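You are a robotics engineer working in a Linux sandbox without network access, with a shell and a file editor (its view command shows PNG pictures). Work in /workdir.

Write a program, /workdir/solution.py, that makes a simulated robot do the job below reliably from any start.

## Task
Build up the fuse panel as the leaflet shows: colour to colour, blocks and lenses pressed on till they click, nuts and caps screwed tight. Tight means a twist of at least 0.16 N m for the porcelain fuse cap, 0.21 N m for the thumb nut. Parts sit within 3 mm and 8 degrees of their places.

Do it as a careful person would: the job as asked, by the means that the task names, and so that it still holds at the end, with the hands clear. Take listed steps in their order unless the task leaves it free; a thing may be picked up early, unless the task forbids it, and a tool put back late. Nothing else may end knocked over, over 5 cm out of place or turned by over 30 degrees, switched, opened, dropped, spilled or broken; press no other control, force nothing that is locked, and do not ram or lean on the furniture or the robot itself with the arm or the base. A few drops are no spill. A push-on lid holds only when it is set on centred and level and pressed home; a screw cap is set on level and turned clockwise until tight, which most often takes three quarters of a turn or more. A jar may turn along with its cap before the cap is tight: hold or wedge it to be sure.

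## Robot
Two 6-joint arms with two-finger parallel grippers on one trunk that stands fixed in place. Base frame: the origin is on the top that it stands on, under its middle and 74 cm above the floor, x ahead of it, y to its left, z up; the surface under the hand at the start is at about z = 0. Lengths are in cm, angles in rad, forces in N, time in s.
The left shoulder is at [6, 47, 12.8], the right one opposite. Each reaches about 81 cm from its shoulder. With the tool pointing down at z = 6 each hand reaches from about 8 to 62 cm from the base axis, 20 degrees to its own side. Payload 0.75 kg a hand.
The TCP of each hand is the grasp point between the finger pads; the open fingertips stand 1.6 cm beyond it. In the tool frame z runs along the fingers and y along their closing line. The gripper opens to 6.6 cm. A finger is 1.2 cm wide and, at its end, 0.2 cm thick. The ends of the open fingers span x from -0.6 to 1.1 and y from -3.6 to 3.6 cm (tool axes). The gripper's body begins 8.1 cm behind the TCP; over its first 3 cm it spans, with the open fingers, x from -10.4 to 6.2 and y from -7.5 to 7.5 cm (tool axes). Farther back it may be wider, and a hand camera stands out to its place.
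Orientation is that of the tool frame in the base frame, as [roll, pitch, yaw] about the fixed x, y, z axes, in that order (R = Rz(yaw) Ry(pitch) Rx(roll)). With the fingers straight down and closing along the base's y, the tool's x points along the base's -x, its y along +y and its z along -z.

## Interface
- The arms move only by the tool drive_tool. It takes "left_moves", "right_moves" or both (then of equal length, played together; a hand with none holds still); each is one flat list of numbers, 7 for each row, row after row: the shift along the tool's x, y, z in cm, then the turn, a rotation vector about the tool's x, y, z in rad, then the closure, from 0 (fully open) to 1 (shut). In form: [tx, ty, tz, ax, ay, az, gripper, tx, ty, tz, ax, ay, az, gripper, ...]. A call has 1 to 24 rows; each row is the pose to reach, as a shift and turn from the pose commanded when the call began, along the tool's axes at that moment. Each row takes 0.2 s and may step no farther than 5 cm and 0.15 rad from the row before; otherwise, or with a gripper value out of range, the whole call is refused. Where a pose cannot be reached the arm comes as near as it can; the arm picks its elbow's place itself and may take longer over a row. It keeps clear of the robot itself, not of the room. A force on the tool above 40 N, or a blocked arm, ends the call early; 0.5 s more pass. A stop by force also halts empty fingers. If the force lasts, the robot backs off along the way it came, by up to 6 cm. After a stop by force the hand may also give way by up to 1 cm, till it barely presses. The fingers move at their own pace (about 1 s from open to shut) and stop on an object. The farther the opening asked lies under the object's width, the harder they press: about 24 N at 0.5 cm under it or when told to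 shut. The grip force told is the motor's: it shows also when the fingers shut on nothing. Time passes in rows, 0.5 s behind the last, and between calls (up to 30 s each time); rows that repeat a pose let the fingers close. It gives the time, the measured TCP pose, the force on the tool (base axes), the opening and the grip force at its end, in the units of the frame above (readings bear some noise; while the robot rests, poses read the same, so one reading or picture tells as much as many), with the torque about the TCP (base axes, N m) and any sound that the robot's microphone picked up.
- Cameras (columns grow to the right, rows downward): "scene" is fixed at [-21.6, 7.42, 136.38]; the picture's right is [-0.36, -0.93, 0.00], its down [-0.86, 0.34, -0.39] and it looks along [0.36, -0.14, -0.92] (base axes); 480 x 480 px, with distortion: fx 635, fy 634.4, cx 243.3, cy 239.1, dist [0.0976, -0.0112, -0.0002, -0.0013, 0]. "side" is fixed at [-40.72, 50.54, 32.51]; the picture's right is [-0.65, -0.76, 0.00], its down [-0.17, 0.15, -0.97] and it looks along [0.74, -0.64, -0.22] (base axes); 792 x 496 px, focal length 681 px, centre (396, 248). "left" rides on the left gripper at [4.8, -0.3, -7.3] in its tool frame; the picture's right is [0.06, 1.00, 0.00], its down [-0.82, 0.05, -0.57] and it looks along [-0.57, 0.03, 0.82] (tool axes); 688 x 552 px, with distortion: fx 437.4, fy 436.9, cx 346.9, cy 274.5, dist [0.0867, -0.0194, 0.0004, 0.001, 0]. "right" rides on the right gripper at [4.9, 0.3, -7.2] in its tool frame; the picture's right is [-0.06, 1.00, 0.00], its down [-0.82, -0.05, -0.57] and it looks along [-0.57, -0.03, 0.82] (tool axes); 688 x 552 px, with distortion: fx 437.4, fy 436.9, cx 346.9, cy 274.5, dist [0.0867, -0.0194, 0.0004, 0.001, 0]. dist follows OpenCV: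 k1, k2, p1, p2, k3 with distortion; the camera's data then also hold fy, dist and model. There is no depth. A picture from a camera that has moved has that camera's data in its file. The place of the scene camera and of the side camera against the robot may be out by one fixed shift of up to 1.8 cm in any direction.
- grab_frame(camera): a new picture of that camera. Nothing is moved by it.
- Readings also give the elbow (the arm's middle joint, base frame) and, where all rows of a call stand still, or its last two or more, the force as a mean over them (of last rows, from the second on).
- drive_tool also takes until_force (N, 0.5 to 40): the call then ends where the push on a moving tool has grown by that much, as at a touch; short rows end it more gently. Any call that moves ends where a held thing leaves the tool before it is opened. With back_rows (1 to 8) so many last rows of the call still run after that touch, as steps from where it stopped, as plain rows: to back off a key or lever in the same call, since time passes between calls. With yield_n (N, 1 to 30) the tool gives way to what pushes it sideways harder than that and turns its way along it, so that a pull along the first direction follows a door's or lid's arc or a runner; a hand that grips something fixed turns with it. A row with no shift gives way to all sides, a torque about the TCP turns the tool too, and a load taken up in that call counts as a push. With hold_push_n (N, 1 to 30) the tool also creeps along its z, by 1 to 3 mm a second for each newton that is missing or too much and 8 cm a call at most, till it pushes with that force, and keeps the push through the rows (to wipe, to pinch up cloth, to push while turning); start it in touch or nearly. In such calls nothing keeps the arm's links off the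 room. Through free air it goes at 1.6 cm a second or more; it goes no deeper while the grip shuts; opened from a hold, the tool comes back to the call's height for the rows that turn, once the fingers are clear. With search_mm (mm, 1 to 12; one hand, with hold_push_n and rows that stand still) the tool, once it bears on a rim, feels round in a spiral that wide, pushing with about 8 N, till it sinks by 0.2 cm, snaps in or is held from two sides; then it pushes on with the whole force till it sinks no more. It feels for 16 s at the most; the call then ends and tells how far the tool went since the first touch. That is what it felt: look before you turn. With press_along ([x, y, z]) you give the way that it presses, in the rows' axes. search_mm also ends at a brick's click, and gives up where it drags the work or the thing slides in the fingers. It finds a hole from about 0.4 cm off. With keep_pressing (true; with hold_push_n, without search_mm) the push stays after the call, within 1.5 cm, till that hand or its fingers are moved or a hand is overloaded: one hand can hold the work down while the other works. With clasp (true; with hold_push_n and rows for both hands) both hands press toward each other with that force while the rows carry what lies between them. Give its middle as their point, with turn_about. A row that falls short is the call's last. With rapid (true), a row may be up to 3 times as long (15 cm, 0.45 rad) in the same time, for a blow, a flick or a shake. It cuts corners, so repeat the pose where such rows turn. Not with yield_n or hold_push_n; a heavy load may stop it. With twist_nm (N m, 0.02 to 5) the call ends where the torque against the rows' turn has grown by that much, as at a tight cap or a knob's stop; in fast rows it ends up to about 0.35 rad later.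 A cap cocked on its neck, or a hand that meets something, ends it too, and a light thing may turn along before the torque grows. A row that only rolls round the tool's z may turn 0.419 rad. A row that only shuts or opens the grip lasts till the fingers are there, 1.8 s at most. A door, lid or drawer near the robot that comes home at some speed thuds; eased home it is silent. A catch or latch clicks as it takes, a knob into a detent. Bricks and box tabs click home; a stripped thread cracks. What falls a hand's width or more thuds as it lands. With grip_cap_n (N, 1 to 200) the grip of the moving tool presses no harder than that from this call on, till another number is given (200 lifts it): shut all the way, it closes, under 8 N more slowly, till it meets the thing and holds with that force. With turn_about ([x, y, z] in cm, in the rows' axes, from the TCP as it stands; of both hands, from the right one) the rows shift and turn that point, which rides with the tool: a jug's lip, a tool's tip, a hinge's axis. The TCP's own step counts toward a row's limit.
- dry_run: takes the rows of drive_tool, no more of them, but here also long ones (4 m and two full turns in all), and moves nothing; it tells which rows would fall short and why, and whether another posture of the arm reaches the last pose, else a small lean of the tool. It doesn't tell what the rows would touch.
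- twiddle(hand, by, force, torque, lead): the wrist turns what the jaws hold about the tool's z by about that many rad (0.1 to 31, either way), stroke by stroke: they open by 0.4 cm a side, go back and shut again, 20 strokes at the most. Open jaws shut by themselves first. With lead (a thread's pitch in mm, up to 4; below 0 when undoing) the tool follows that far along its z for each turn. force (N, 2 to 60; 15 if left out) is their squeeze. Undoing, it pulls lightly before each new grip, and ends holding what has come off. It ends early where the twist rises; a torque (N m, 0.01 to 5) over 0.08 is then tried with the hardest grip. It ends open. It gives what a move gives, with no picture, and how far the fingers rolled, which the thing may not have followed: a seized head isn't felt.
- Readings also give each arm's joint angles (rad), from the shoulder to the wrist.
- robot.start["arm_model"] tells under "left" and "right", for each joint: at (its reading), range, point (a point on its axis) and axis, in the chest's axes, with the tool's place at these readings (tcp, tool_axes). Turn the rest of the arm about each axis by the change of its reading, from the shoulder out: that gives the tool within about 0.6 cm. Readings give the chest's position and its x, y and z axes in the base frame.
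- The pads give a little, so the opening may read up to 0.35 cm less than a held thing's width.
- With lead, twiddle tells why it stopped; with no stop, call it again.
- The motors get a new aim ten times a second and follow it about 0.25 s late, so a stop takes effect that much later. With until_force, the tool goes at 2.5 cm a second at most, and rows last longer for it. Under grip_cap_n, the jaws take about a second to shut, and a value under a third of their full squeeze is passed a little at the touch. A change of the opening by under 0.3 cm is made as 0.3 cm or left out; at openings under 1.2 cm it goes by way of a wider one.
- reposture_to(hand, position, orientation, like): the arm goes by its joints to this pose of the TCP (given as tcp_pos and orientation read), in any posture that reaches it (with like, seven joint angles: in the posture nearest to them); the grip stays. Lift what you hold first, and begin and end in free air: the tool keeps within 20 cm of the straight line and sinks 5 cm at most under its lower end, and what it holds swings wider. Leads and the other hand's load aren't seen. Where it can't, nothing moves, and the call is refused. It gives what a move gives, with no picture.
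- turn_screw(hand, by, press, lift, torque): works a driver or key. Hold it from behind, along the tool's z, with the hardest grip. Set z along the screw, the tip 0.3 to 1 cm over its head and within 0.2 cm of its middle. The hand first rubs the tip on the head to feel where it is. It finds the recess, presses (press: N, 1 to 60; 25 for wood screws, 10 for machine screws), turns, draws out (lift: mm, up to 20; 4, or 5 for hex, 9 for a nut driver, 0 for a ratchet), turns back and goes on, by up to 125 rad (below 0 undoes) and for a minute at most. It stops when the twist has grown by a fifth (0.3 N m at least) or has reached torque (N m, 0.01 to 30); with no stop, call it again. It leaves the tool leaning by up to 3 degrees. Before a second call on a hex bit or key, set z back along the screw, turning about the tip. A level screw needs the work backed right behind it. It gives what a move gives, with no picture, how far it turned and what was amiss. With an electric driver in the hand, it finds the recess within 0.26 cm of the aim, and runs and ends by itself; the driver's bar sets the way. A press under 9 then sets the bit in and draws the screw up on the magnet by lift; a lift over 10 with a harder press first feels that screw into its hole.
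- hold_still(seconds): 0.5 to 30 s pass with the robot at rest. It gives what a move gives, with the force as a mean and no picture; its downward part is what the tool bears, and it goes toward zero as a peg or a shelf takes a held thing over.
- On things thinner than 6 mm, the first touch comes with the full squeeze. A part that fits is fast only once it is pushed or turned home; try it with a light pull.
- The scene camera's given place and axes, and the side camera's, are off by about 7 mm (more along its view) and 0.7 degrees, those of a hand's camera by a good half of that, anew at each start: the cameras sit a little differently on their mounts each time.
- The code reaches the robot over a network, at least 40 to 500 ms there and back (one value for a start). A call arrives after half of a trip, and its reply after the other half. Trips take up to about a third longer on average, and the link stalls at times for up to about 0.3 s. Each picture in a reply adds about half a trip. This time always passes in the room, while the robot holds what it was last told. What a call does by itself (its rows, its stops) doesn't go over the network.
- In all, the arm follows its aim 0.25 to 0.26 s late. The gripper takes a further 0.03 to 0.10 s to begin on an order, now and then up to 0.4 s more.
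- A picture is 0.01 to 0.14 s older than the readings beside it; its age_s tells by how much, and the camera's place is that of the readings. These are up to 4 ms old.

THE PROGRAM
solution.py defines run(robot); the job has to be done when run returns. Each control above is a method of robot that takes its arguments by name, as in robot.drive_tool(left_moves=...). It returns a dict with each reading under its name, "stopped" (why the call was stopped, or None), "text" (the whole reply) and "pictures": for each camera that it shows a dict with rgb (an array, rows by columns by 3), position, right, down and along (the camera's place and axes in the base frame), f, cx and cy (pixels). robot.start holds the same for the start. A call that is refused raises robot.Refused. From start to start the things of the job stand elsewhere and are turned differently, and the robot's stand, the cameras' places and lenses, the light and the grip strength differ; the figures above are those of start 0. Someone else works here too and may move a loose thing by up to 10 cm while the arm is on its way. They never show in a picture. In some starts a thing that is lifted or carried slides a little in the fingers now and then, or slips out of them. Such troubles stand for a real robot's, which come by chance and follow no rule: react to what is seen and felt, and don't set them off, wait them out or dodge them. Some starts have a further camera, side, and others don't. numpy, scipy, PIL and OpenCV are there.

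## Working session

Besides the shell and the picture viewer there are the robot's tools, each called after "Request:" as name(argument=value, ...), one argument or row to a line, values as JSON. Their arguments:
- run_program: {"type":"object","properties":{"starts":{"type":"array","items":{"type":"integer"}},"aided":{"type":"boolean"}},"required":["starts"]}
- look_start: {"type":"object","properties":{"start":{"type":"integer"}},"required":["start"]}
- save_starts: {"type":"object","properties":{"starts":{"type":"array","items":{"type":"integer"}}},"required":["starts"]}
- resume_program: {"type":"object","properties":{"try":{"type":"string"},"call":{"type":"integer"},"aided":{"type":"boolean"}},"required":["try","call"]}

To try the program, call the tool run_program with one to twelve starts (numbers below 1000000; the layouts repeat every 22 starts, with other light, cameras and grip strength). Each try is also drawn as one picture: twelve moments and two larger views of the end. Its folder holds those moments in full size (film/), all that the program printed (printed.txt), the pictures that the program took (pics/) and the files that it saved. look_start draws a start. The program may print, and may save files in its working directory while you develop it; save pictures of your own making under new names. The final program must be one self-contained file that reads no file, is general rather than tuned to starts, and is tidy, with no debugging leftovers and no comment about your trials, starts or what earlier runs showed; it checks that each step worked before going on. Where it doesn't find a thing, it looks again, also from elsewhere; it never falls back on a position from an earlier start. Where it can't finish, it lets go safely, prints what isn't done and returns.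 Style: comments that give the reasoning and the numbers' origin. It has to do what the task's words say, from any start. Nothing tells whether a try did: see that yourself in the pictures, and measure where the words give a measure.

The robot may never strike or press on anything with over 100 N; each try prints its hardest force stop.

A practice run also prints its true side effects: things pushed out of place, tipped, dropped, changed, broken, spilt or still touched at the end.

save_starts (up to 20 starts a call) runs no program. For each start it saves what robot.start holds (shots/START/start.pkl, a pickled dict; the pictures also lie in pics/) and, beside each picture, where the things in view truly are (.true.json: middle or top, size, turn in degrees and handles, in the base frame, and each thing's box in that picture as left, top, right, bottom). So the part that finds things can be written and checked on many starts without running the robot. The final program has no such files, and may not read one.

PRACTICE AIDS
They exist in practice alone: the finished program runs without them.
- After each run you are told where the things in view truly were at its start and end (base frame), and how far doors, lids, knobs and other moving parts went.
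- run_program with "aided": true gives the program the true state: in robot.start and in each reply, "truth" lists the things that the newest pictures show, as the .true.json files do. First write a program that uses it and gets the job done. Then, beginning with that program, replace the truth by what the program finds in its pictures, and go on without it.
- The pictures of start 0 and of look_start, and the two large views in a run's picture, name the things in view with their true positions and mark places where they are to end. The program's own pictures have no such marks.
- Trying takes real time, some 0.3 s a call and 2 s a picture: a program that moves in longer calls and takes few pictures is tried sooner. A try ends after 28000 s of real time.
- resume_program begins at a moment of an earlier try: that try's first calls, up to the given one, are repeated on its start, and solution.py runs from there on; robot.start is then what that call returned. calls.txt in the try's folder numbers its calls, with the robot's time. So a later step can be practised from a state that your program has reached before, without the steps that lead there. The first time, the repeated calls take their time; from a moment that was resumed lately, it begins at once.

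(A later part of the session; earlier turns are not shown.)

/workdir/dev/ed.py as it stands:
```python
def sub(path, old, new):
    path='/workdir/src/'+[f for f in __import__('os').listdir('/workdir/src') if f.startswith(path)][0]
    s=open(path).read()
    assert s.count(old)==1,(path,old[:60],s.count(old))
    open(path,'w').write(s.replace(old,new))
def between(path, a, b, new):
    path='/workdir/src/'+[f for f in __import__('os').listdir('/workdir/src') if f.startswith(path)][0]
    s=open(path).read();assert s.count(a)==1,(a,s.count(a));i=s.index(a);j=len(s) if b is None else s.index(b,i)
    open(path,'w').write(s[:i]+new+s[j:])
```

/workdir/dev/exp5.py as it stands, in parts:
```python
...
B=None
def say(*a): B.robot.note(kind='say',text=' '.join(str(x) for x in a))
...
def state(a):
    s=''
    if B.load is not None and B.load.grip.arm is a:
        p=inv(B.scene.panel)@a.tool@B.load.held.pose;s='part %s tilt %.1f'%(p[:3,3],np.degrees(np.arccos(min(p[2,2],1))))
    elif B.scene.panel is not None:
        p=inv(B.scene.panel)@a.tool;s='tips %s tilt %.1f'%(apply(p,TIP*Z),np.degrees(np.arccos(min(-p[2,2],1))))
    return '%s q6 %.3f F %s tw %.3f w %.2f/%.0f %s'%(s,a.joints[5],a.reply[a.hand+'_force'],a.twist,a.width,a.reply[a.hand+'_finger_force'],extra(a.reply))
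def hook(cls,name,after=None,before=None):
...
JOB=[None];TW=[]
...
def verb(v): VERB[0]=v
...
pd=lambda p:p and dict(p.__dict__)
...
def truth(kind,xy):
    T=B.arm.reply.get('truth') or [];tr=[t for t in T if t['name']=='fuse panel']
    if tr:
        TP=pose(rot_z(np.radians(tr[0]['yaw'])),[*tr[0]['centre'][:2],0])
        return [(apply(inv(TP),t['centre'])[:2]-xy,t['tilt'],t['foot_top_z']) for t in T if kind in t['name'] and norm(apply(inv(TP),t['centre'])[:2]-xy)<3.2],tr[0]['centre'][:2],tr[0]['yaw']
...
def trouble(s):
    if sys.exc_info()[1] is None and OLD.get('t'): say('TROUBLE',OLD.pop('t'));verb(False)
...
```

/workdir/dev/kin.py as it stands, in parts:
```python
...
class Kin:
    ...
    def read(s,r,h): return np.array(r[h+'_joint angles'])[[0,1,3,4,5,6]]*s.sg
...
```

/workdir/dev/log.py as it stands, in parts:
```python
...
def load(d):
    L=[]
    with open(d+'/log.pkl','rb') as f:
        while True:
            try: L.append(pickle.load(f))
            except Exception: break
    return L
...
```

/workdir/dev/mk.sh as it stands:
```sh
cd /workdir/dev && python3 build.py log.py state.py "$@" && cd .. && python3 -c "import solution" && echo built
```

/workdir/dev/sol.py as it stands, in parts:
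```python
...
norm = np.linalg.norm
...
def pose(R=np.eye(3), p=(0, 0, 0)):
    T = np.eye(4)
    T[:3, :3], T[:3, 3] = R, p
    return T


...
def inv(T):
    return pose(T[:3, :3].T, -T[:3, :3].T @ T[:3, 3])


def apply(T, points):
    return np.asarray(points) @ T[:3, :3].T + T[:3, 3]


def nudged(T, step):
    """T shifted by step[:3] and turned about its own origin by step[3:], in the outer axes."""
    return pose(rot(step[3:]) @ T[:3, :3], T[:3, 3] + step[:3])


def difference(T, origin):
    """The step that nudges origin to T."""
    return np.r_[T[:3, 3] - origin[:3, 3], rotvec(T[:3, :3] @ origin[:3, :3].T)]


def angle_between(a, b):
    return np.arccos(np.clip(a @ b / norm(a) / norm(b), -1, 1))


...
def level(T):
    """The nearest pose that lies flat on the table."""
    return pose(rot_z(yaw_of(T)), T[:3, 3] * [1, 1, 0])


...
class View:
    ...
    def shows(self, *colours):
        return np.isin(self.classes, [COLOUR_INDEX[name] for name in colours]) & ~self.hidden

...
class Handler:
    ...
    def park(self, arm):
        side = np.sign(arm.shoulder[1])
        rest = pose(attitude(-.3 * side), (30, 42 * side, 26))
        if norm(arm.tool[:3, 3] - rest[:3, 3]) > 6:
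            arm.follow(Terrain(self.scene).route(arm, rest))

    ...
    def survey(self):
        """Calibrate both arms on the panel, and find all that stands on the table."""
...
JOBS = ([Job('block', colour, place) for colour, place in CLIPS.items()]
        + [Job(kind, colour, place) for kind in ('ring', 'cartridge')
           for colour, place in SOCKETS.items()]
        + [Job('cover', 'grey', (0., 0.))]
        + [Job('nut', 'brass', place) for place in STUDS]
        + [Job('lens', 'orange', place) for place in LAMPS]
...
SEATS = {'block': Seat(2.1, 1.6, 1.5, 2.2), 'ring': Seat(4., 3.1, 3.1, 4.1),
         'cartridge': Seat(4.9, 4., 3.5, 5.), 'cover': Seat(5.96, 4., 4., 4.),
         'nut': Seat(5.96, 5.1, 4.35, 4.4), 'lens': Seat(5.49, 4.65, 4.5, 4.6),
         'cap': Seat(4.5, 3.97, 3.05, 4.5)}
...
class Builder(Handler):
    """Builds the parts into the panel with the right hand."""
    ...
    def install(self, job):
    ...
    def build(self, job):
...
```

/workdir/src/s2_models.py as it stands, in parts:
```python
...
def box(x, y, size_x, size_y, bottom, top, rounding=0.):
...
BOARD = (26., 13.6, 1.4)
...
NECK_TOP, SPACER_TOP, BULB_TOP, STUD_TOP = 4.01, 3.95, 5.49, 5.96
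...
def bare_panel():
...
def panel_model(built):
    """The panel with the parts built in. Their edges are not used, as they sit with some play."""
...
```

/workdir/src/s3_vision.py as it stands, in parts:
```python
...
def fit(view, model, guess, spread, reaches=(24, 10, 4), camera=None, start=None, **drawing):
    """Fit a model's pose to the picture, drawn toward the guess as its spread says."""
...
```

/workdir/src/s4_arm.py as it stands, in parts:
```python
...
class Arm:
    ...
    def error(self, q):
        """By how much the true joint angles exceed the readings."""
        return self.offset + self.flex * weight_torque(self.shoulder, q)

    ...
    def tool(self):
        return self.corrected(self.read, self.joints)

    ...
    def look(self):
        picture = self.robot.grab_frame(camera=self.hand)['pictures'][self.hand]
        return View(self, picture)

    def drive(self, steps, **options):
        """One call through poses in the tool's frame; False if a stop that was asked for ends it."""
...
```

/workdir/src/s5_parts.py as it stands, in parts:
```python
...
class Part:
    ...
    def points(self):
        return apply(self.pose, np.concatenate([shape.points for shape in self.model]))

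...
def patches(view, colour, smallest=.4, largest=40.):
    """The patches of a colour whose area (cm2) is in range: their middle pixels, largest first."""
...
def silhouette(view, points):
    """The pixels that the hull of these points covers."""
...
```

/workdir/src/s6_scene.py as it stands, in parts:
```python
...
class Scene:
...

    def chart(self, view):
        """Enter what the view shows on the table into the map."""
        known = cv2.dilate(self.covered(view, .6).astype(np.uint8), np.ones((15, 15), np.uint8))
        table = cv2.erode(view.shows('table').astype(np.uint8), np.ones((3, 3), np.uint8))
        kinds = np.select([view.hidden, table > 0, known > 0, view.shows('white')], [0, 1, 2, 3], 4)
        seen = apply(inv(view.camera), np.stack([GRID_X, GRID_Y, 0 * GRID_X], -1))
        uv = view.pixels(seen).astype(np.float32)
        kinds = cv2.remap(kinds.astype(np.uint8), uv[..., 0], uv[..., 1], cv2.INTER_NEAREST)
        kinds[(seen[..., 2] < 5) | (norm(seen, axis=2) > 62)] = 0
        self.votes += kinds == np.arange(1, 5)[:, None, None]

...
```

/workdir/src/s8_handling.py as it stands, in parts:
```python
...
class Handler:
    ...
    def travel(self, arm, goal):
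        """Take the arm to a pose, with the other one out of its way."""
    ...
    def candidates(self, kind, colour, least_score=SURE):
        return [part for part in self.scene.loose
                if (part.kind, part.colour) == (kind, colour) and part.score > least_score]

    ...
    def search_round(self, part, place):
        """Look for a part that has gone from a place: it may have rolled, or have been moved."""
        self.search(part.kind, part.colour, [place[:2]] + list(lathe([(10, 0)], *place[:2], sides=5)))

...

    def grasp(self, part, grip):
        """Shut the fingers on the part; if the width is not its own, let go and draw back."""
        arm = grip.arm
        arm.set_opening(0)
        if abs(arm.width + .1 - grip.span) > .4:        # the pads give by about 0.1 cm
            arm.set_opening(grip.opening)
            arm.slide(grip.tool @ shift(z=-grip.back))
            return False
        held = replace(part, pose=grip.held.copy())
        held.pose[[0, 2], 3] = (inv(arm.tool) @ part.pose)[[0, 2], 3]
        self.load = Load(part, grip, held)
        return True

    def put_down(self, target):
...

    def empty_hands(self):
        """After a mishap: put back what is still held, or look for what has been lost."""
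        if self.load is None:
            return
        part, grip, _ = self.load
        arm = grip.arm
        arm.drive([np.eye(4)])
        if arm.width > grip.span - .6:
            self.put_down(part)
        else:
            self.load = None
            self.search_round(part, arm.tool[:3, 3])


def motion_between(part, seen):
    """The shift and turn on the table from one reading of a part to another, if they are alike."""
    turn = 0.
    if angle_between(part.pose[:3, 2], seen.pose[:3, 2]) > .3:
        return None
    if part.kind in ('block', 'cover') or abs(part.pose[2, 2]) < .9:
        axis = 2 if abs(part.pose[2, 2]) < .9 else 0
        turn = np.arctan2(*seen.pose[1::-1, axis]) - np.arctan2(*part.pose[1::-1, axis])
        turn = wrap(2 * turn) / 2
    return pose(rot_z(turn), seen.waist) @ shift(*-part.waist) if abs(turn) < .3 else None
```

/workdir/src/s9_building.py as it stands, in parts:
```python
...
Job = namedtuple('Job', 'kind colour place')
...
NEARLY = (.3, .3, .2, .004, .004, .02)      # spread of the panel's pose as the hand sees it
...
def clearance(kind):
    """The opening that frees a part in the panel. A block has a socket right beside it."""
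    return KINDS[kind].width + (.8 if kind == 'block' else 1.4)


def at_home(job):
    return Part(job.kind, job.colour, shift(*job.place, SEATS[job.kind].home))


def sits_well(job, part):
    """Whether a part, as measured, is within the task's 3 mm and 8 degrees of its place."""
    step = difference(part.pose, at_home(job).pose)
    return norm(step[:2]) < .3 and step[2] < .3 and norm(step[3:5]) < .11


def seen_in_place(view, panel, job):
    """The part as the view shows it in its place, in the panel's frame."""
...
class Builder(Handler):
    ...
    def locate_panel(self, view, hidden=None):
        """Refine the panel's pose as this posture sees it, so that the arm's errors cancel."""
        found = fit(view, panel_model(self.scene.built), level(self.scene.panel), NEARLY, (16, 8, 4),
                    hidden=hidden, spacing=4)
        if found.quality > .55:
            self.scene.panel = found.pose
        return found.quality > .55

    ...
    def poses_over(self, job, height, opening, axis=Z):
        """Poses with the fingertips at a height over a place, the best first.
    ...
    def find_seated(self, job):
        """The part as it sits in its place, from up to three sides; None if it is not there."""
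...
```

```bash
cd /workdir/dev; cat build.py log.py state.py exp5.py says.py; cat rp.py
```

```text
import sys,glob,os
os.chdir('/workdir')
core=''.join(open(f).read() for f in sorted(glob.glob('src/s*.py')))
open('dev/sol.py','w').write(core)
if len(sys.argv)>1:
    extra=''.join('\n\n'+open('dev/'+f).read() for f in sys.argv[1:] if f!='final')
    open('solution.py','w').write(core+extra)
import pickle,time,cv2
class Logged:
    def __init__(s,robot):
        s.r=robot;s.Refused=robot.Refused;s.start=robot.start;s.n=0;s.f=open('log.pkl','wb');s.t0=time.time()
        s.dump('start',{},robot.start)
    def dump(s,name,kw,r):
        d={k:v for k,v in r.items() if k!='pictures'};d['pictures']={}
        for c,p in r.get('pictures',{}).items():
            d['pictures'][c]={k:v for k,v in p.items() if k!='rgb'}
            d['pictures'][c]['jpg']=cv2.imencode('.jpg',p['rgb'][:,:,::-1],[cv2.IMWRITE_JPEG_QUALITY,98,cv2.IMWRITE_JPEG_SAMPLING_FACTOR,cv2.IMWRITE_JPEG_SAMPLING_FACTOR_444])[1].tobytes()
        pickle.dump(dict(n=s.n,name=name,kw=kw,r=d,t=time.time()-s.t0),s.f);s.f.flush()
    def note(s,**kw): pickle.dump(dict(n=s.n,name='note',kw=kw,r={'pictures':{}},t=time.time()-s.t0),s.f);s.f.flush()
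    def __getattr__(s,name):
        def call(**kw):
            r=getattr(s.r,name)(**kw);s.n+=1;s.dump(name,kw,r);return r
        return call
def load(d):
    L=[]
    with open(d+'/log.pkl','rb') as f:
        while True:
            try: L.append(pickle.load(f))
            except Exception: break
    return L
def rgb(p):
    import numpy as np
    return cv2.imdecode(np.frombuffer(p['jpg'],np.uint8),1)[:,:,::-1].copy()
def dump_state(b,label):
    d={k:v for k,v in b.__dict__.items() if k not in('robot','arms','scene','arm','load')}
    part=lambda p:dict(p.__dict__)
    st=dict(arms={h:{k:(tuple(v) if k=='fingers' and v is not None else v) for k,v in a.__dict__.items() if k not in('robot','reply')} for h,a in b.arms.items()},
        panel=b.scene.panel,built=[part(p) for p in b.scene.built],loose=[part(p) for p in b.scene.loose],votes=__import__('zlib').compress(b.scene.votes.tobytes(),1),
        own={k:v for k,v in d.items() if isinstance(v,(int,float,str,np.ndarray))})
    b.robot.note(kind='state',label=label,state=st);return st
def load_state(b,st):
    for h,a in b.arms.items():
        a.__dict__.update(st['arms'][h]);a.fingers=a.fingers and Fit(*a.fingers)
    b.scene.panel=st['panel'];b.scene.built=[Part(**p) for p in st['built']];b.scene.loose=[Part(**p) for p in st['loose']]
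    b.scene.votes=np.frombuffer(__import__('zlib').decompress(st['votes']),np.int16).reshape(4,*GRID).copy();b.__dict__.update(st['own'])
import traceback,re,os,glob,functools
np.set_printoptions(precision=2,suppress=True,linewidth=200)
B=None
def say(*a): B.robot.note(kind='say',text=' '.join(str(x) for x in a))
def extra(r): return ' | '.join(l for l in r['text'].split('\n') if not re.match(r'(clock|left|right|chest|stops so far)',l)).replace('(right hand): the ','').replace('stopped in row','STOP').replace('force on the tool changed by as much as was asked','force').split('; the commanded')[0]
def state(a):
    s=''
    if B.load is not None and B.load.grip.arm is a:
        p=inv(B.scene.panel)@a.tool@B.load.held.pose;s='part %s tilt %.1f'%(p[:3,3],np.degrees(np.arccos(min(p[2,2],1))))
    elif B.scene.panel is not None:
        p=inv(B.scene.panel)@a.tool;s='tips %s tilt %.1f'%(apply(p,TIP*Z),np.degrees(np.arccos(min(-p[2,2],1))))
    return '%s q6 %.3f F %s tw %.3f w %.2f/%.0f %s'%(s,a.joints[5],a.reply[a.hand+'_force'],a.twist,a.width,a.reply[a.hand+'_finger_force'],extra(a.reply))
def hook(cls,name,after=None,before=None):
    f=getattr(cls,name)
    @functools.wraps(f)
    def g(s,*a,**k):
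        if before: before(s,*a,**k)
        r=f(s,*a,**k)
        if after: after(s,r,*a,**k)
        return r
    setattr(cls,name,g)
VERB=[False]
for nm in ('slide','settle','press','set_opening'):
    hook(Arm,nm,lambda s,r,*a,nm=nm,**k:VERB[0] and say('  ',nm,*[('%.2f'%x) for x in a if np.isscalar(x)],k or '',state(s)))
hook(Builder,'turn_hand',lambda s,r,start,roll,**k:k.get('twist_nm') and say('   stroke',state(s.arm)[:150],truth(JOB[0].kind,np.array(JOB[0].place))[0]))
JOB=[None];TW=[]
hook(Builder,'screw',None,lambda s,job:(JOB.__setitem__(0,job),verb(False)))
hook(Builder,'take_hold',lambda s,r,*a:say('   hold',state(s.arm)))
hook(Arm,'drive',lambda s,r,*a,**k:TW.append('%.2f'%s.twist+('!'+s.reply['heard'] if s.reply.get('heard') else '')))
hook(Builder,'tighten',lambda s,r,job:say('   tighten',r,*TW,state(s.arm)),lambda s,job:TW.clear())
def verb(v): VERB[0]=v
hook(Builder,'install',lambda s,r,job:verb(False),lambda s,job:(dump(s,'install',job),verb(True)))
pd=lambda p:p and dict(p.__dict__)
hook(Handler,'inspect',lambda s,r,arm,part:say(' inspect',arm.hand,part,part.waist,'%.2f'%part.score,'->',r and (r.waist-part.waist,'%.2f up %.1f'%(r.score,r.pose[2,2]))),lambda s,arm,part:s.robot.note(kind='inspect',part=pd(part)))
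hook(Handler,'choose',lambda s,r,k,c:say(' choose',r[0],'cost %.1f'%r[1].cost,r[1].grip.arm.hand,'tilt %.0f'%np.degrees(np.arccos(-r[1].grip.tool[2,2])),r[1].target and r[1].target.waist))
hook(Handler,'search',None,lambda s,k,c,p:say(' search',k,c,p[0]))
OLD={}
def refit0(s,view,behind='table'): OLD['h']=s.load.held;s.robot.note(kind='refit',held=pd(s.load.held),behind=behind,panel=s.scene.panel)
hook(Handler,'refit',lambda s,r,*a:say(' refit',r.pose[:3,3],difference(r.pose,OLD['h'].pose)[[0,2,4]]*[10,10,57],'%.2f w %.2f'%(r.score,s.load.grip.arm.width)),refit0)
hook(Builder,'take_aim',lambda s,r:say(' aim',difference(s.scene.panel,OLD['p'])*[10,10,10,57,57,57],'%.2f %d'%(OLD['f'].quality,OLD['f'].count)),lambda s:OLD.update(p=level(s.scene.panel)))
_fit=fit
def fit(*a,**k): OLD['f']=_fit(*a,**k);return OLD['f']
def truth(kind,xy):
    T=B.arm.reply.get('truth') or [];tr=[t for t in T if t['name']=='fuse panel']
    if tr:
        TP=pose(rot_z(np.radians(tr[0]['yaw'])),[*tr[0]['centre'][:2],0])
        return [(apply(inv(TP),t['centre'])[:2]-xy,t['tilt'],t['foot_top_z']) for t in T if kind in t['name'] and norm(apply(inv(TP),t['centre'])[:2]-xy)<3.2],tr[0]['centre'][:2],tr[0]['yaw']
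def seated1(s,r,job,turn):
    s.robot.note(kind='seated',job=tuple(job),turn=turn,panel=s.scene.panel,built=[pd(p) for p in s.scene.built]);s.arm.drive([np.eye(4)])
    say(' seated',job.kind,r.pose[:3,3]-[*job.place,SEATS[job.kind].home],'tilt %.1f q %.2f'%(np.degrees(np.arccos(min(r.pose[2,2],1))),r.score),'truth',truth(job.kind,np.array(job.place)))
hook(Builder,'seated',seated1)
def trouble(s):
    if sys.exc_info()[1] is None and OLD.get('t'): say('TROUBLE',OLD.pop('t'));verb(False)
import sys
_ti=Trouble.__init__
def ti(s,m): _ti(s,m);B and (say('TROUBLE',m,[f.name for f in traceback.extract_stack()[-7:-1] if f.name!='g']),print('trouble:',m[:60]),verb(False))
Trouble.__init__=ti
def dump(b,label,job=None):
    b.arm.drive([np.eye(4)])
    st=dump_state(b,label);st['job']=job and JOBS.index(job);st['label']=label
    st['load']=b.load and (pd(b.load.part),(b.load.grip.arm.hand,*b.load.grip[1:]),pd(b.load.held))
    os.makedirs('/workdir/states',exist_ok=True);r=b.arm.reply
    pickle.dump(st,open('/workdir/states/%.1f_%.2f_%.2f.pkl'%(r['clock'],*r['right_tcp_pos'][:2]),'wb'))
    say('@@',label,job and job[:2],'call',b.robot.n,'t',r['clock'])
def resume(robot):
    r=robot.start;key=np.array([r['clock'],*r['right_tcp_pos'][:2]])
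    f=min(glob.glob('/workdir/states/*.pkl'),key=lambda f:norm(np.array(os.path.basename(f)[:-4].split('_'),float)-key));st=pickle.load(open(f,'rb'))
    r['pictures']={h:dict(right=X,down=Y,along=Z,position=Z) for h in('left','right')}
    b=Builder(robot);load_state(b,st);print('resumed',os.path.basename(f),key)
    for a in b.arms.values(): a.take(r)
    if st['load']: p,g,h=st['load'];b.load=Load(Part(**p),Grip(b.arms[g[0]],*g[1:]),Part(**h))
    return b,st
def run(robot):
    global B
    robot=Logged(robot);first=0
    try:
        if robot.start['clock']>0:
            B,st=resume(robot);first=st['job'];B.robot.note(kind='state',label='resumed',state=st)
            if st['label']=='install':
                try: B.install(JOBS[first]);first+=1
                except Trouble: pass
        else:
            B=Builder(robot);B.survey()
            say('survey',[(len(a.sightings),round(a.fingers.quality,2)) for a in B.arms.values()],B.scene.panel[:3,3],' '.join('%s %.2f,'%(p,p.score) for p in B.scene.loose))
        for job in JOBS[first:][:globals().get('COUNT',99)]:
            dump(B,'job',job)
            try: B.build(job)
            except Trouble as e:
                print('FAILED',job,e);say('FAILED',job)
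                break
        globals().get('AFTER',lambda:0)()
        for a in B.arms.values(): B.park(a)
    except Exception: print(traceback.format_exc()[-900:])
import sys,re;from log import load
for d in sys.argv[1:]:
    print('#####',d)
    for e in load('../runs/'+d):
        if e['name']=='note' and e['kw'].get('kind')=='say': print(e['n'],re.sub(r'right joints allow[^]]*\]( \| )?|np.float64','',e['kw']['text']))
from data import *
import pickle,zlib
exec(open('state.py').read())
class Lazy:
    def __init__(s,arm,e,reply,note): s.arm,s.e,s.reply,s.note,s.n=arm,e,reply,note,e['n']
    def view(s):
        s.arm.take(s.reply);c=dict(s.e['r']['pictures'][s.arm.hand]);c['rgb']=rgb(c);v=View(s.arm,c);v.n=s.n;v.note=s.note;v.truth=s.e['r'].get('truth');return v
def rerun(d,base=None):
    L=load('../runs/'+d);b=Handler(Fake(L));V=[];note={};reply=L[0]['r']
    states=[e['kw']['state'] for e in (load('../runs/'+base) if base else L) if e['name']=='note' and e['kw'].get('kind')=='state']
    if states: load_state(b,states[0])
    for e in L[1:]:
        if 'left_width' in e['r']: reply=e['r']
        if e['name']=='note' and e['kw'].get('kind')!='say': note=e['kw']
        if e['name']=='grab_frame': V.append(Lazy(b.arms[e['kw']['camera']],e,reply,note));note={}
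    return L,b,V,states
def held_overlay(v,held,half=2.6,out=260,**kw):
    return overlay(v,in_air(held.model),v.tool@held.pose,apply(v.tool@held.pose,[0,0,KINDS[held.kind].height/2]),half,out,**kw)
def recal(b,d):
    c,P=pickle.load(open(f'/tmp/cal_{d}.pkl','rb'))
    for h,a in b.arms.items(): a.offset,a.flex,a.mount=c[h]
    b.scene.panel=P
def noted(d,kind,base=None):
    """(view, note) for notes that follow their picture"""
    L,b,V,S=rerun(d,base);byn={lz.n:lz for lz in V};last=None
    for e in L:
        if e['name']=='grab_frame': last=byn[e['n']]
        if e['name']=='note' and e['kw'].get('kind')==kind: yield last,e['kw'],b
```

```bash
cd /workdir/dev; cat > /tmp/e1.py <<'EOF'
from ed import *
sub('s6','''    def chart(self, view):''','''    def stray_patch(self, view, colour):
        """The middle pixel of a patch of colour on the panel that none of its parts accounts for."""
        things = [(bare_panel(), np.eye(4))] + [(part.model, part.pose) for part in self.built]
        own = np.zeros(view.size[::-1], np.uint8)
        for model, T in things:
            for shape in model:
                if shape.colour.endswith(colour):
                    own |= silhouette(view, apply(self.panel @ T, shape.points))
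        view = copy(view)
        on_panel = silhouette(view, apply(self.panel, box(0, 0, *BOARD[:2], 0, BULB_TOP)))
        view.hidden = view.hidden | ~on_panel | (cv2.dilate(own, np.ones((11, 11), np.uint8)) > 0)
        return next(iter(patches(view, colour, .8)), None)

    def chart(self, view):''')
sub('s8','''    def grasp(self, part, grip):''','''    def grasp(self, part, grip, tolerance=.4):''')
sub('s8','''grip.span) > .4:        # the pads''','''grip.span) > tolerance:     # the pads''')
between('s8','''    def empty_hands(self):''','''

def motion_between''','''    def empty_hands(self):
        """After a mishap, put back what is still held, or look for it; whether it stays lost."""
        if self.load is None:
            return False
        part, grip, _ = self.load
        arm = grip.arm
        arm.drive([np.eye(4)])
        if arm.width > grip.span - .6:
            self.put_down(part)
            return False
        self.load = None
        known = len(self.candidates(part.kind, part.colour))
        self.search_round(part, arm.tool[:3, 3])
        return len(self.candidates(part.kind, part.colour)) <= known
''')
EOF
python3 /tmp/e1.py; python3 build.py; python3 -c "import sol"; cat data.py; cat i3.py | head -40; grep -n "cover" -h <(python3 says.py $(cd ../runs; ls -d 011_*) | grep seated)
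```

```text
from c1 import *
def session(st,run='005'):
    L,A,V=replay(f'../runs/{run}_start{st}');P=None;truth=None
    for e in L:
        k=e['kw']
        if e['name']=='note' and k.get('kind')=='calibration':
            a=A[k['hand']];a.offset,a.flex,a.mount,a.calibrated=k['offset'],k['flex'],k['mount'],True;P=k['P']
        if e['name']=='note' and k.get('kind')=='truth': truth=k['truth']
    for a in A.values(): a.gain=white_balance([v for v in V if v.arm is a and v.note.get('kind')=='survey'])
    for v in V: v.refresh()
    return A,V,P,truth
def crop(v,c,half=3.2,out=330):
    uv=v.project(np.array(c));r=half*v.f/norm(np.array(c)-v.camera[:3,3]);s=out/(2*r)
    M=np.array([[s,0,out/2-s*uv[0]],[0,s,out/2-s*uv[1]]]);return cv2.warpAffine(v.rgb[:,:,::-1],M,(out,out),flags=cv2.INTER_CUBIC),M

PAL={'table':(110,150,110),'white':(255,255,255),'brass':(40,170,220),'red':(0,0,255),'green':(0,255,0),'blue':(255,60,0),'orange':(0,110,255),'black':(0,0,0),'glare':(255,0,255),'any':(90,70,70)}
def classimg(v):
    pal=np.zeros((len(COLOURS),3),np.uint8)
    for k,c in PAL.items(): pal[COLOUR_INDEX[k]]=c
    return pal[v.classes]
def overlay(v,model,T,c=None,half=3,out=270,camera=None,**kw):
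    im,M=crop(v,T[:3,3] if c is None else c,half,out);l=outline(v,model,inv(v.camera if camera is None else camera)@T,spacing=4,**kw)
    if l:
        for p in l.uv@M[:,:2].T+M[:,2]: cv2.circle(im,tuple(np.round(p*16).astype(int)),14,(255,0,255),-1,cv2.LINE_AA,4)
    return im
from rp import *
import sys
L=load('../runs/'+sys.argv[1]);kind=sys.argv[2];last={}
for e in L:
    if e['name']=='note' and e['kw'].get('kind')=='state':
        s=[(np.round(Part(**p).waist[:2],1).tolist(),round(float(p['score']),2)) for p in e['kw']['state']['loose'] if p['kind']==kind]
        if s!=last.get('s'): print(e['n'],'list',s)
        last['s']=s
    for t in e['r'].get('truth') or []:
        if kind in t['name']:
            k=(round(t['centre'][0]/.6),round(t['centre'][1]/.6))
            if k not in last and t['centre'][2]<3: print('   ',e['n'],t['name'],t['centre'],t['yaw'],t['tilt']);last[k]=1
9:442  seated cover [0.05 0.05 0.01] tilt 0.6 q 0.73 truth ([(array([-0.01,  0.1 ]), 0, [4.0, 5.7])], [28.1, -14.9], -95.0)
19:448  seated cover [-0.06 -0.11 -0.01] tilt 0.4 q 0.70 truth ([(array([0., 0.]), 0, [4.0, 5.7])], [14.9, -18.2], 168.0)
36:787  seated cover [ 0.   -0.04  0.02] tilt 0.7 q 0.70 truth ([(array([-0.01, -0.1 ]), 0, [4.0, 5.7])], [22.2, -27.3], 6.0)
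52:419  seated cover [-0.13  0.12 -0.03] tilt 0.7 q 0.74 truth ([(array([-0.1,  0.1]), 0, [4.0, 5.7])], [23.4, -10.8], -91.0)
68:359  seated cover [-0.03 -0.01 -0.01] tilt 0.5 q 0.72 truth ([(array([-0.1 , -0.02]), 0, [4.0, 5.7])], [19.6, -24.3], 171.0)Traceback (most recent call last):
  File "/tmp/e1.py", line 1, in <module>
    from ed import *
ModuleNotFoundError: No module named 'ed'
```

```bash
cd /workdir/dev; PYTHONPATH=. python3 /tmp/e1.py; python3 build.py; python3 -c "import sol"; sed -n '/def seated(/,/^import pickle/p' ../solution.py | head -80
```

```text
    def seated(self, job, turn):
        """The part as the hand, drawn back from it, sees it in the panel's frame."""
        arm, seat = self.arm, SEATS[job.kind]
        part = Part(job.kind, job.colour, pose(rot_z(turn), (*job.place, seat.home)))
        top = apply(self.scene.panel, part.points)[:, 2].max()
        arm.slide(shift(z=max(top + TIP + 2.5 - arm.tool[2, 3], 4)) @ arm.tool, .3)
        view = arm.look()
        model = [shape._replace(foot=seat.floor - seat.home) for shape in part.model]
        found = fit(view, model, self.scene.panel @ part.pose, (.15, .15, .4, .04, .04, .02),
                    (20, 10, 4), behind='any', spacing=4)
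        return replace(part, pose=inv(self.scene.panel) @ found.pose, score=found.quality)

    def install(self, job):
        turn = self.best_turn(job)
        self.insert(job, turn)
        try:
            if job.kind in THREADS:
                self.screw(job)
            else:
                self.press_home(job)
        finally:
            self.let_go(job.kind)
        part = self.seated(job, turn)
        home = pose(rot_z(turn), (*job.place, SEATS[job.kind].home))
        if job.kind == 'cover':
            # It has about 0.12 cm of play; what is measured of that is partly the arm's error.
            step = .6 * difference(part.pose, home) * [1, 1, 0, 0, 0, 1]
            home = nudged(home, np.clip(step, -.12, .12))
        self.scene.built.append(replace(part, pose=home))

    def find_panel(self):
        """Look for the panel anew, in case it has been moved."""
        model = panel_model(self.scene.built)
        for turn in (0, 1, -1, 2, -2):
            view = self.look_at(self.arm, self.scene.panel[:3, 3], 30, turn)
            covered = any(part.kind == 'cover' for part in self.scene.built)
            found = view and (find_plate(view, model, 4.3 if covered else 2.5, ON_TABLE)
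                              or fit(view, model, level(self.scene.panel), ON_TABLE))
            if found and found.quality > .6:
                self.scene.panel = level(found.pose)
                return
        raise Trouble('the panel is nowhere to be seen')

    def build(self, job):
        for attempt in range(TRIES):
            try:
                if attempt:
                    self.empty_hands()
                    self.find_panel()
                self.fetch(job.kind, job.colour)
                return self.install(job)
            except Trouble:
                if attempt == TRIES - 1:
                    raise


import pickle,time,cv2
```

```bash
cd /workdir/dev; cat > /tmp/e1.py <<'EOF'
from ed import *
between('s9','''        poses, readings = self.poses_over(''','''        best = max(readings''','''        poses = self.poses_over(job, home.points[:, 2].max() + 2.5, clearance(job.kind))
        readings = []
        while poses and len(readings) < 3:
            self.travel(self.arm, poses[0])
            view = self.arm.look()
            if job.kind != 'cover':     # the cover would be compared with itself
                self.locate_panel(view)
            part = seen_in_place(view, self.scene.panel, job)
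            if part.score > .48 and sits_well(job, part):
                if job.kind == 'cover':
                    # It has 0.12 cm of play; what is measured of that is partly the arm's error.
                    step = np.clip(.6 * difference(part.pose, home.pose), -.12, .12)
                    home.pose = nudged(home.pose, step * [1, 1, 0, 0, 0, 1])
                return part
            readings.append(part)
            poses = [T for T in poses if angle_between(T[:3, 0], poses[0][:3, 0]) > 1]
''')
EOF
PYTHONPATH=. python3 /tmp/e1.py; python3 build.py; cat > k1.py <<'EOF'
from rp import *
import pickle,collections
S=pickle.load(open('/tmp/seats.pkl','rb'))
print(type(S[0]),S[0][:2],S[0][3].keys())
for st,n,v,note in S:
    job=Job(*note['job']);sc=Scene();sc.panel=note['panel'];sc.built=[Part(**p) for p in note['built']]+[at_home(job)]
    if job.kind!='cover':
        f=fit(v,panel_model(sc.built),level(sc.panel),NEARLY,(16,8,4),spacing=4)
        if f.quality>.55: sc.panel=f.pose
        pq=f.quality
    p=seen_in_place(v,sc.panel,job);d=difference(p.pose,at_home(job).pose)
    print(st,n,job.kind,job.colour,'pq %.2f q %.2f'%(pq,p.score),np.round(d[:3],2),'lean %.1f'%np.degrees(norm(d[3:5])),sits_well(job,p))
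EOF
python3 k1.py | sort -k3,3 -s
```

```text
<class 'tuple'> ('0', 137) dict_keys(['kind', 'job', 'turn', 'panel', 'built'])
0 137 block blue pq 0.75 q 0.71 [-0.01 -0.09  0.09] lean 1.1 True
0 181 block green pq 0.80 q 0.69 [-0.   -0.1   0.23] lean 1.0 True
9 135 block blue pq 0.81 q 0.67 [0.01 0.06 0.08] lean 0.3 True
9 175 block green pq 0.78 q 0.64 [0.   0.09 0.14] lean 0.6 True
1 146 block blue pq 0.82 q 0.66 [-0.01  0.11  0.17] lean 1.1 True
1 199 block green pq 0.79 q 0.65 [-0.02  0.1   0.15] lean 1.0 True
6 153 block blue pq 0.80 q 0.68 [0.01 0.11 0.09] lean 0.8 True
6 192 block green pq 0.81 q 0.71 [-0.01 -0.08  0.09] lean 0.9 True
12 162 block blue pq 0.79 q 0.72 [ 0.01 -0.1   0.15] lean 0.6 True
12 530 block green pq 0.80 q 0.71 [-0.01 -0.09  0.12] lean 0.5 True
1 887 cap white pq 0.79 q 0.82 [-0.1  -0.06  0.14] lean 1.0 True
1 975 cap white pq 0.76 q 0.79 [-0.13 -0.07  0.11] lean 0.9 True
1 1061 cap white pq 0.79 q 0.80 [-0.14 -0.12  0.08] lean 1.0 True
6 800 cap white pq 0.84 q 0.75 [0.04 0.13 0.14] lean 0.7 True
6 880 cap white pq 0.80 q 0.79 [0.02 0.12 0.05] lean 0.6 True
12 1176 cap white pq 0.83 q 0.79 [0.   0.08 0.1 ] lean 0.7 True
12 1266 cap white pq 0.82 q 0.75 [-0.02  0.01  0.11] lean 0.9 True
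0 331 cartridge green pq 0.83 q 0.67 [0.03 0.01 0.04] lean 1.0 True
0 374 cartridge red pq 0.85 q 0.71 [0.09 0.07 0.11] lean 0.5 True
0 417 cartridge blue pq 0.85 q 0.76 [ 0.16 -0.04  0.23] lean 10.9 False
9 283 cartridge green pq 0.83 q 0.69 [-0.01  0.06  0.19] lean 1.1 True
9 311 cartridge red pq 0.79 q 0.69 [0.05 0.14 0.18] lean 10.5 False
9 337 cartridge blue pq 0.80 q 0.66 [0.09 0.17 0.18] lean 10.4 False
1 326 cartridge green pq 0.83 q 0.68 [-0.01  0.05  0.15] lean 1.3 True
1 381 cartridge red pq 0.80 q 0.66 [-0.01  0.09  0.24] lean 5.7 True
1 425 cartridge blue pq 0.80 q 0.72 [-0.01  0.16  0.2 ] lean 11.7 False
6 327 cartridge green pq 0.81 q 0.73 [ 0.1  -0.01  0.28] lean 6.2 True
6 351 cartridge red pq 0.84 q 0.72 [ 0.06 -0.02  0.15] lean 2.5 True
6 397 cartridge blue pq 0.83 q 0.76 [ 0.17 -0.09  0.44] lean 15.8 False
12 691 cartridge green pq 0.78 q 0.71 [-0.08 -0.01  0.16] lean 5.0 True
12 736 cartridge red pq 0.76 q 0.72 [-0.15 -0.08  0.36] lean 10.8 False
12 765 cartridge blue pq 0.79 q 0.70 [ 0.08 -0.05  0.32] lean 0.8 False
0 441 cover grey pq 0.85 q 0.73 [0.05 0.05 0.01] lean 0.6 True
9 358 cover grey pq 0.80 q 0.72 [-0.03 -0.01 -0.01] lean 0.5 True
1 447 cover grey pq 0.80 q 0.70 [-0.06 -0.11 -0.01] lean 0.4 True
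6 418 cover grey pq 0.83 q 0.75 [-0.13  0.12 -0.03] lean 0.7 True
12 786 cover grey pq 0.79 q 0.71 [ 0.01 -0.04  0.02] lean 0.7 True
9 557 lens orange pq 0.86 q 0.74 [-0.19  0.04  0.06] lean 0.5 True
9 580 lens orange pq 0.78 q 0.73 [-0.09 -0.01 -0.01] lean 0.1 True
9 616 lens orange pq 0.79 q 0.69 [-0.02 -0.05 -0.01] lean 0.3 True
1 753 lens orange pq 0.86 q 0.73 [-0.21 -0.02  0.04] lean 0.6 True
1 780 lens orange pq 0.81 q 0.74 [-0.15 -0.06 -0.  ] lean 0.3 True
1 808 lens orange pq 0.80 q 0.72 [-0.03 -0.08  0.02] lean 0.4 True
6 645 lens orange pq 0.82 q 0.82 [-0.04  0.14  0.03] lean 0.5 True
6 668 lens orange pq 0.87 q 0.82 [0.03 0.04 0.07] lean 0.3 True
6 695 lens orange pq 0.87 q 0.81 [ 0.02 -0.01  0.09] lean 0.2 True
12 1050 lens orange pq 0.89 q 0.81 [-0.03 -0.01  0.04] lean 0.1 True
12 1075 lens orange pq 0.90 q 0.82 [-0.03  0.02  0.03] lean 0.0 True
12 1099 lens orange pq 0.86 q 0.83 [0.02 0.06 0.07] lean 0.3 True
0 506 nut brass pq 0.86 q 0.27 [-0.01  0.04 -0.16] lean 0.9 True
9 470 nut brass pq 0.83 q 0.70 [-0.06  0.03 -0.08] lean 0.2 True
9 531 nut brass pq 0.80 q 0.70 [-0.17 -0.08  0.58] lean 0.6 False
1 549 nut brass pq 0.82 q 0.71 [-0.09 -0.01 -0.01] lean 0.0 True
1 729 nut brass pq 0.77 q 0.72 [-0.15 -0.11  0.04] lean 0.4 True
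6 521 nut brass pq 0.84 q 0.71 [-0.04  0.22 -0.04] lean 0.2 True
6 623 nut brass pq 0.77 q 0.72 [-0.01 -0.04  0.1 ] lean 0.2 True
12 899 nut brass pq 0.81 q 0.72 [-0.02  0.01  0.05] lean 0.3 True
12 1023 nut brass pq 0.84 q 0.71 [-0.03  0.08 -0.05] lean 0.2 True
0 218 ring green pq 0.81 q 0.51 [ 0.06 -0.07  0.04] lean 0.9 True
0 254 ring red pq 0.84 q 0.54 [-0.02 -0.05  0.06] lean 0.6 True
0 275 ring blue pq 0.83 q 0.61 [-0.    0.04  0.03] lean 0.7 True
9 215 ring green pq 0.83 q 0.59 [-0.02  0.02 -0.01] lean 0.3 True
9 236 ring red pq 0.82 q 0.52 [-0.04  0.06  0.06] lean 0.6 True
9 260 ring blue pq 0.80 q 0.50 [0.06 0.14 0.05] lean 0.7 True
1 221 ring green pq 0.81 q 0.56 [-0.03 -0.03  0.01] lean 0.6 True
1 259 ring red pq 0.78 q 0.53 [0.01 0.   0.03] lean 0.3 True
1 305 ring blue pq 0.77 q 0.53 [-0.06  0.09  0.01] lean 0.1 True
6 227 ring green pq 0.80 q 0.55 [ 0.05 -0.04  0.04] lean 0.1 True
6 250 ring red pq 0.84 q 0.56 [-0.02 -0.05  0.04] lean 0.2 True
6 288 ring blue pq 0.83 q 0.60 [ 0.04 -0.03  0.05] lean 0.2 True
12 570 ring green pq 0.79 q 0.50 [ 0.01 -0.03  0.03] lean 0.4 True
12 611 ring red pq 0.78 q 0.55 [-0.02  0.04  0.03] lean 0.4 True
12 646 ring blue pq 0.75 q 0.59 [-0.03 -0.09  0.09] lean 0.4 True
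```

```bash
cd /workdir/dev; python3 says.py $(cd ../runs; ls -d 011_*) | grep -E "seated (cartridge|block|nut)|####" | cut -c1-170
```

```text
##### 011_start0
138  seated block [-0.04 -0.11  0.13] tilt 1.3 q 0.70 truth ([(array([-0.  , -0.05]), 0, [1.5, 3.6])], [28.4, -14.6], -94.0)
182  seated block [ 0.27 -0.54  0.16] tilt 1.1 q 0.67 truth ([(array([-0.08, -0.06]), 0, [1.6, 3.7])], [28.1, -14.9], -95.0)
332  seated cartridge [-0.   -0.02  0.01] tilt 0.8 q 0.67 truth ([(array([-0.08, -0.06]), 0, [3.5, 8.3])], [28.1, -14.9], -95.0)
375  seated cartridge [0.1  0.06 0.1 ] tilt 0.4 q 0.71 truth ([(array([0.03, 0.11]), 1, [3.5, 8.3])], [28.1, -14.9], -95.0)
418  seated cartridge [ 0.48 -0.03 -0.14] tilt 2.4 q 0.33 truth ([(array([-0.25,  0.16]), 12, [3.5, 8.8])], [28.1, -14.9], -95.0)
507  seated nut [-0.06  0.1  -0.12] tilt 1.0 q 0.20 truth ([(array([1.07, 1.84]), 42, [3.7, 7.4])], [28.1, -14.8], -95.0)
##### 011_start1
147  seated block [0.01 0.05 0.2 ] tilt 1.5 q 0.67 truth ([(array([ 0.04, -0.08]), 0, [1.5, 3.6])], [14.9, -18.2], 168.0)
200  seated block [-0.01  0.13  0.16] tilt 1.2 q 0.65 truth ([(array([-0.,  0.]), 0, [1.5, 3.6])], [14.9, -18.2], 168.0)
327  seated cartridge [-0.01  0.04  0.17] tilt 0.8 q 0.68 truth ([(array([0.03, 0.02]), 0, [3.5, 8.3])], [14.9, -18.2], 168.0)
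382  seated cartridge [-0.03 -0.03  0.24] tilt 5.6 q 0.67 truth ([(array([-0.09, -0.16]), 7, [3.6, 8.7])], [14.9, -18.2], 168.0)
426  seated cartridge [ 0.19  0.39 -0.07] tilt 1.1 q 0.33 truth ([(array([-0.02, -0.29]), 13, [3.5, 8.8])], [14.9, -18.2], 168.0)
550  seated nut [ 0.03 -0.06 -0.03] tilt 0.2 q 0.53 truth ([(array([ 0.04, -0.03]), 0, [4.4, 5.9])], [14.9, -18.2], 168.0)
730  seated nut [-0.1  -0.02 -0.03] tilt 0.4 q 0.61 truth ([(array([0.1 , 0.08]), 0, [4.4, 5.9])], [14.9, -18.2], 168.0)
##### 011_start12
163  seated block [-0.   -0.14  0.16] tilt 0.9 q 0.72 truth ([(array([ 0.01, -0.06]), 0, [1.5, 3.6])], [22.2, -27.2], 6.0)
531  seated block [-0.05 -0.17  0.1 ] tilt 0.7 q 0.71 truth ([(array([ 0.03, -0.02]), 0, [1.5, 3.6])], [22.2, -27.3], 6.0)
692  seated cartridge [-0.08  0.02  0.16] tilt 4.9 q 0.71 truth ([(array([0.09, 0.09]), 6, [3.5, 8.5])], [22.2, -27.3], 6.0)
737  seated cartridge [-0.16 -0.08 -0.54] tilt 1.6 q 0.29 truth ([(array([0.15, 0.3 ]), 12, [3.6, 8.8])], [22.2, -27.3], 6.0)
766  seated cartridge [ 0.09 -0.06  0.27] tilt 0.8 q 0.70 truth ([(array([0.05, 0.03]), 0, [3.6, 8.4])], [22.2, -27.3], 6.0)
900  seated nut [-0.01  0.07  0.  ] tilt 0.3 q 0.59 truth ([(array([0.  , 0.01]), 0, [4.4, 5.9])], [22.2, -27.3], 6.0)
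1024  seated nut [ 0.04  0.13 -0.07] tilt 0.6 q 0.51 truth ([(array([0.03, 0.05]), 0, [4.4, 5.9])], [22.2, -27.3], 6.0)
##### 011_start6
154  seated block [0.05 0.12 0.1 ] tilt 1.2 q 0.69 truth ([(array([-0.05,  0.01]), 0, [1.5, 3.6])], [23.4, -10.8], -91.0)
193  seated block [-0.02 -0.12  0.11] tilt 1.2 q 0.71 truth ([(array([-0.04, -0.11]), 0, [1.5, 3.6])], [23.4, -10.8], -91.0)
328  seated cartridge [0.1  0.   0.31] tilt 6.0 q 0.73 truth ([(array([-0.15, -0.02]), 7, [3.7, 8.8])], [23.4, -10.8], -91.0)
352  seated cartridge [-0.   -0.04  0.15] tilt 2.3 q 0.72 truth ([(array([-0.15, -0.  ]), 3, [3.5, 8.4])], [23.4, -10.8], -91.0)
398  seated cartridge [ 0.02 -0.04 -0.45] tilt 1.3 q 0.28 truth ([(array([-0.45,  0.11]), 17, [3.7, 9.0])], [23.4, -10.8], -91.0)
522  seated nut [-0.03 -0.08 -0.02] tilt 0.2 q 0.70 truth ([(array([-0.03,  0.01]), 0, [4.4, 5.9])], [23.4, -10.8], -91.0)
624  seated nut [-0.04 -0.01  0.09] tilt 0.4 q 0.72 truth ([(array([-0.02, -0.01]), 0, [4.4, 5.9])], [23.4, -10.8], -91.0)
##### 011_start9
136  seated block [0.01 0.14 0.1 ] tilt 1.3 q 0.67 truth ([(array([-0.05,  0.04]), 0, [1.5, 3.6])], [19.6, -24.3], 171.0)
176  seated block [-0.    0.15  0.14] tilt 1.0 q 0.65 truth ([(array([-0.08,  0.01]), 0, [1.5, 3.6])], [19.6, -24.3], 171.0)
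284  seated cartridge [-0.01  0.05  0.19] tilt 1.0 q 0.69 truth ([(array([-0.05,  0.01]), 0, [3.5, 8.3])], [19.6, -24.3], 171.0)
312  seated cartridge [ 0.03  0.13 -0.56] tilt 1.6 q 0.24 truth ([(array([-0.13, -0.29]), 12, [3.5, 8.7])], [19.6, -24.3], 171.0)
338  seated cartridge [0.06 0.05 0.53] tilt 5.9 q 0.39 truth ([(array([-0.05, -0.26]), 11, [3.5, 8.8])], [19.6, -24.3], 171.0)
471  seated nut [ 0.11 -0.03  0.02] tilt 0.5 q 0.61 truth ([(array([ 0.03, -0.04]), 0, [4.4, 5.9])], [19.7, -24.3], 171.0)
532  seated nut [-0.15 -0.07  0.64] tilt 0.2 q 0.59 truth ([(array([-0.02,  0.04]), 0, [5.0, 6.5])], [19.6, -24.3], 171.0)
```

```bash
cd /workdir/dev; cat > ../src/s0_about.py <<'EOF'
"""Builds up the fuse panel as its leaflet shows.

The order is the leaflet's: terminal blocks, gauge rings, cartridges, cover,
thumb nuts, lenses, fuse caps. Only the hands' cameras are used.

1. Both hands look over the table. Views of the panel from many postures
   calibrate each arm, whose readings are some degrees off.
2. Each part is looked at again just before it is picked. If it lies on its
   side or out of the right hand's reach, it is first set down anew.
3. Over its place, part and panel are measured in one picture, so that the
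   arm's remaining error cancels.
4. A part counts as built in when it was felt to be fast (a click, its depth,
   the twist) and is then seen to sit well. If not, the step is taken up again
   from what the camera shows.
"""
EOF
cat > ../src/s9z_run.py <<'EOF'

    def stand_down(self):
        """Put back what is still held, and take both hands clear of the work."""
        with suppress(Trouble):
            self.empty_hands()
        self.load = None
        for arm in self.arms.values():
            with suppress(Trouble):
                self.park(arm)


def run(robot):
    builder, to_do = Builder(robot), list(JOBS)
    try:
        builder.survey()
        while to_do:
            builder.build(to_do[0])
            del to_do[0]
        print('The panel is built up.')
    except Trouble as trouble:
        print(f'Stopped, as {trouble}.')
        print('Not done: ' + ', '.join(f'{job.colour} {job.kind}' for job in to_do) + '.')
    builder.stand_down()
EOF
cat > /tmp/e1.py <<'EOF'
from ed import *
between('s9_','''def sits_well(job, part):''','''

def seen_in_place''','''def sits_well(job, part):
    """Whether a part, as measured, is within the task's 3 mm and 8 degrees of its place.

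    A picture reads a lean about 1 degree too small. Heights it tells only to
    0.2 cm; those are felt as the part is pressed home.
    """
    step = difference(part.pose, at_home(job).pose)
    return norm(step[:2]) < .3 and step[2] < .4 and norm(step[3:5]) < .095
''')
EOF
PYTHONPATH=. python3 /tmp/e1.py
python3 - <<'EOF'
s=open('/workdir/dev/exp5.py').read()
s=s.replace("""hook(Builder,'turn_hand',lambda s,r,start,roll,**k:""","""hook(Builder,'turn_hand',lambda s,r,start,roll,speed,**k:""")
s=s.replace("""hook(Builder,'screw',None,lambda s,job:(JOB.__setitem__(0,job),verb(False)))
hook(Builder,'take_hold',lambda s,r,*a:say('   hold',state(s.arm)))""","""hook(Builder,'screw',None,lambda s,job,again:(JOB.__setitem__(0,job),verb(False)))
hook(Builder,'regrip',lambda s,r,*a:say('   hold',state(s.arm)))
hook(Builder,'fasten',lambda s,r,job,again=False:say(' fasten',job.kind,again,'->',r))
hook(Builder,'take_again',None,lambda s,job,part:(say(' take_again',job.kind),verb(True)))
hook(Builder,'salvage',lambda s,r,job:verb(False),lambda s,job:(say(' salvage',job.kind),verb(True)))
hook(Builder,'find_stray',lambda s,r,c:say(' stray',r and (str(r),apply(inv(s.scene.panel),r.waist),r.pose[:3,2],'%.2f'%r.score),'truth',truth(JOB[0].kind,np.zeros(2),16)))
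hook(Handler,'empty_hands',lambda s,r:say(' empty_hands lost',r))
hook(Builder,'build',None,lambda s,job:JOB.__setitem__(0,job))""")
s=s.replace("""lambda s,r,job:say('   tighten',r,*TW,state(s.arm)),lambda s,job:TW.clear())""","""lambda s,r,job,m:say('   tighten',r,*TW,state(s.arm)),lambda s,job,m:TW.clear())""")
s=s.replace("def truth(kind,xy):","def truth(kind,xy,far=3.2):").replace("-xy)<3.2]","-xy)<far]")
i=s.index('def seated1');j=s.index('def trouble(s)')
s=s[:i]+'''_sip=seen_in_place
def seen_in_place(view,panel,job):
    r=_sip(view,panel,job)
    B.robot.note(kind='seated',job=tuple(job),panel=panel,built=[pd(p) for p in B.scene.built]);B.arm.drive([np.eye(4)])
    say(' seated',job.kind,r.pose[:3,3]-[*job.place,SEATS[job.kind].home],'tilt %.1f q %.2f'%(np.degrees(np.arccos(min(r.pose[2,2],1))),r.score),sits_well(job,r),'truth',truth(job.kind,np.array(job.place)))
    return r
'''+s[j:]
s=s.replace("""try: B.install(JOBS[first]);first+=1
                except Trouble: pass""","""JOB[0]=JOBS[first]
                try: B.install(JOBS[first]);B.find_seated(JOBS[first]);first+=1
                except Trouble: pass""")
s=s.replace("for a in B.arms.values(): B.park(a)","B.stand_down();print('clock',B.arm.reply['clock'],'calls',robot.n)")
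open('/workdir/dev/exp5.py','w').write(s)
s=open('/workdir/dev/ed.py').read()
EOF
sed -i "s/if f.startswith(path)\]\[0\]/if f.startswith(path if path!='s9' else 's9_')][0]/g" ed.py
sh mk.sh exp5.py; python3 -m pyflakes sol.py 2>/dev/null | head; cat c1.py | head -30
```

```text
built
from sol import *; from log import load,rgb; from mont import mont
import time
np.set_printoptions(precision=2,suppress=True,linewidth=190)
class Fake:
    def __init__(s,L):
        s.start=L[0]['r']
def replay(d):
    L=load(d);R=Fake(L);A={h:Arm(R,h) for h in('left','right')};V=[];note={}
    for e in L[1:]:
        if 'left_width' in e['r']:
            for a in A.values(): a.take(e['r'])
        if e['name']=='note': note=e['kw']
        if e['name']=='grab_frame' and e['kw']['camera'] in A:
            h=e['kw']['camera'];c=dict(e['r']['pictures'][h]);c['rgb']=rgb(c);v=View(A[h],c);v.n=e['n'];v.note=note;v.truth=e['r'].get('truth');V.append(v)
    return L,A,V
def tpose(t): return pose(rot_z(np.radians(t['yaw'])),[*t['centre'][:2],0])
if __name__=='__main__':
  for st in range(4):
    L,A,V=replay(f'../runs/004_start{st}');a=A['right'];V=[v for v in V if v.arm is a][:46]
    TP=tpose([t for t in L[0]['r']['truth'] if t['name']=='fuse panel'][0]);m=bare_panel();t0=time.time()
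    S=[]
    for v in V:
        f=fit(v,m,TP,[3,3,3,.1,.1,.1],start=scan(v,m,TP))
        if f.quality>.6 and f.count>120: S.append((v,v.camera,f))
    t1=time.time()
    P=a.calibrate(V[:4],S[:10],TP,[2,2,.02,.001,.001,.1]);t2=time.time()
    print(st,len(S),'t',t1-t0,t2-t1,'off',np.degrees(a.offset),'flex',a.flex*1000,'mount',a.mount[:3,3],'panel',difference(P,TP),'sc',a.scatter.std())
    E=[]
    for v,c,f in S[10:]:
        v.refresh();g=fit(v,m,P,[3,3,3,.1,.1,.1]);E.append(np.r_[10*(g.pose@inv(P)@v.tool-v.tool)[:3,3],np.degrees(difference(g.pose,P)[3:])])
```

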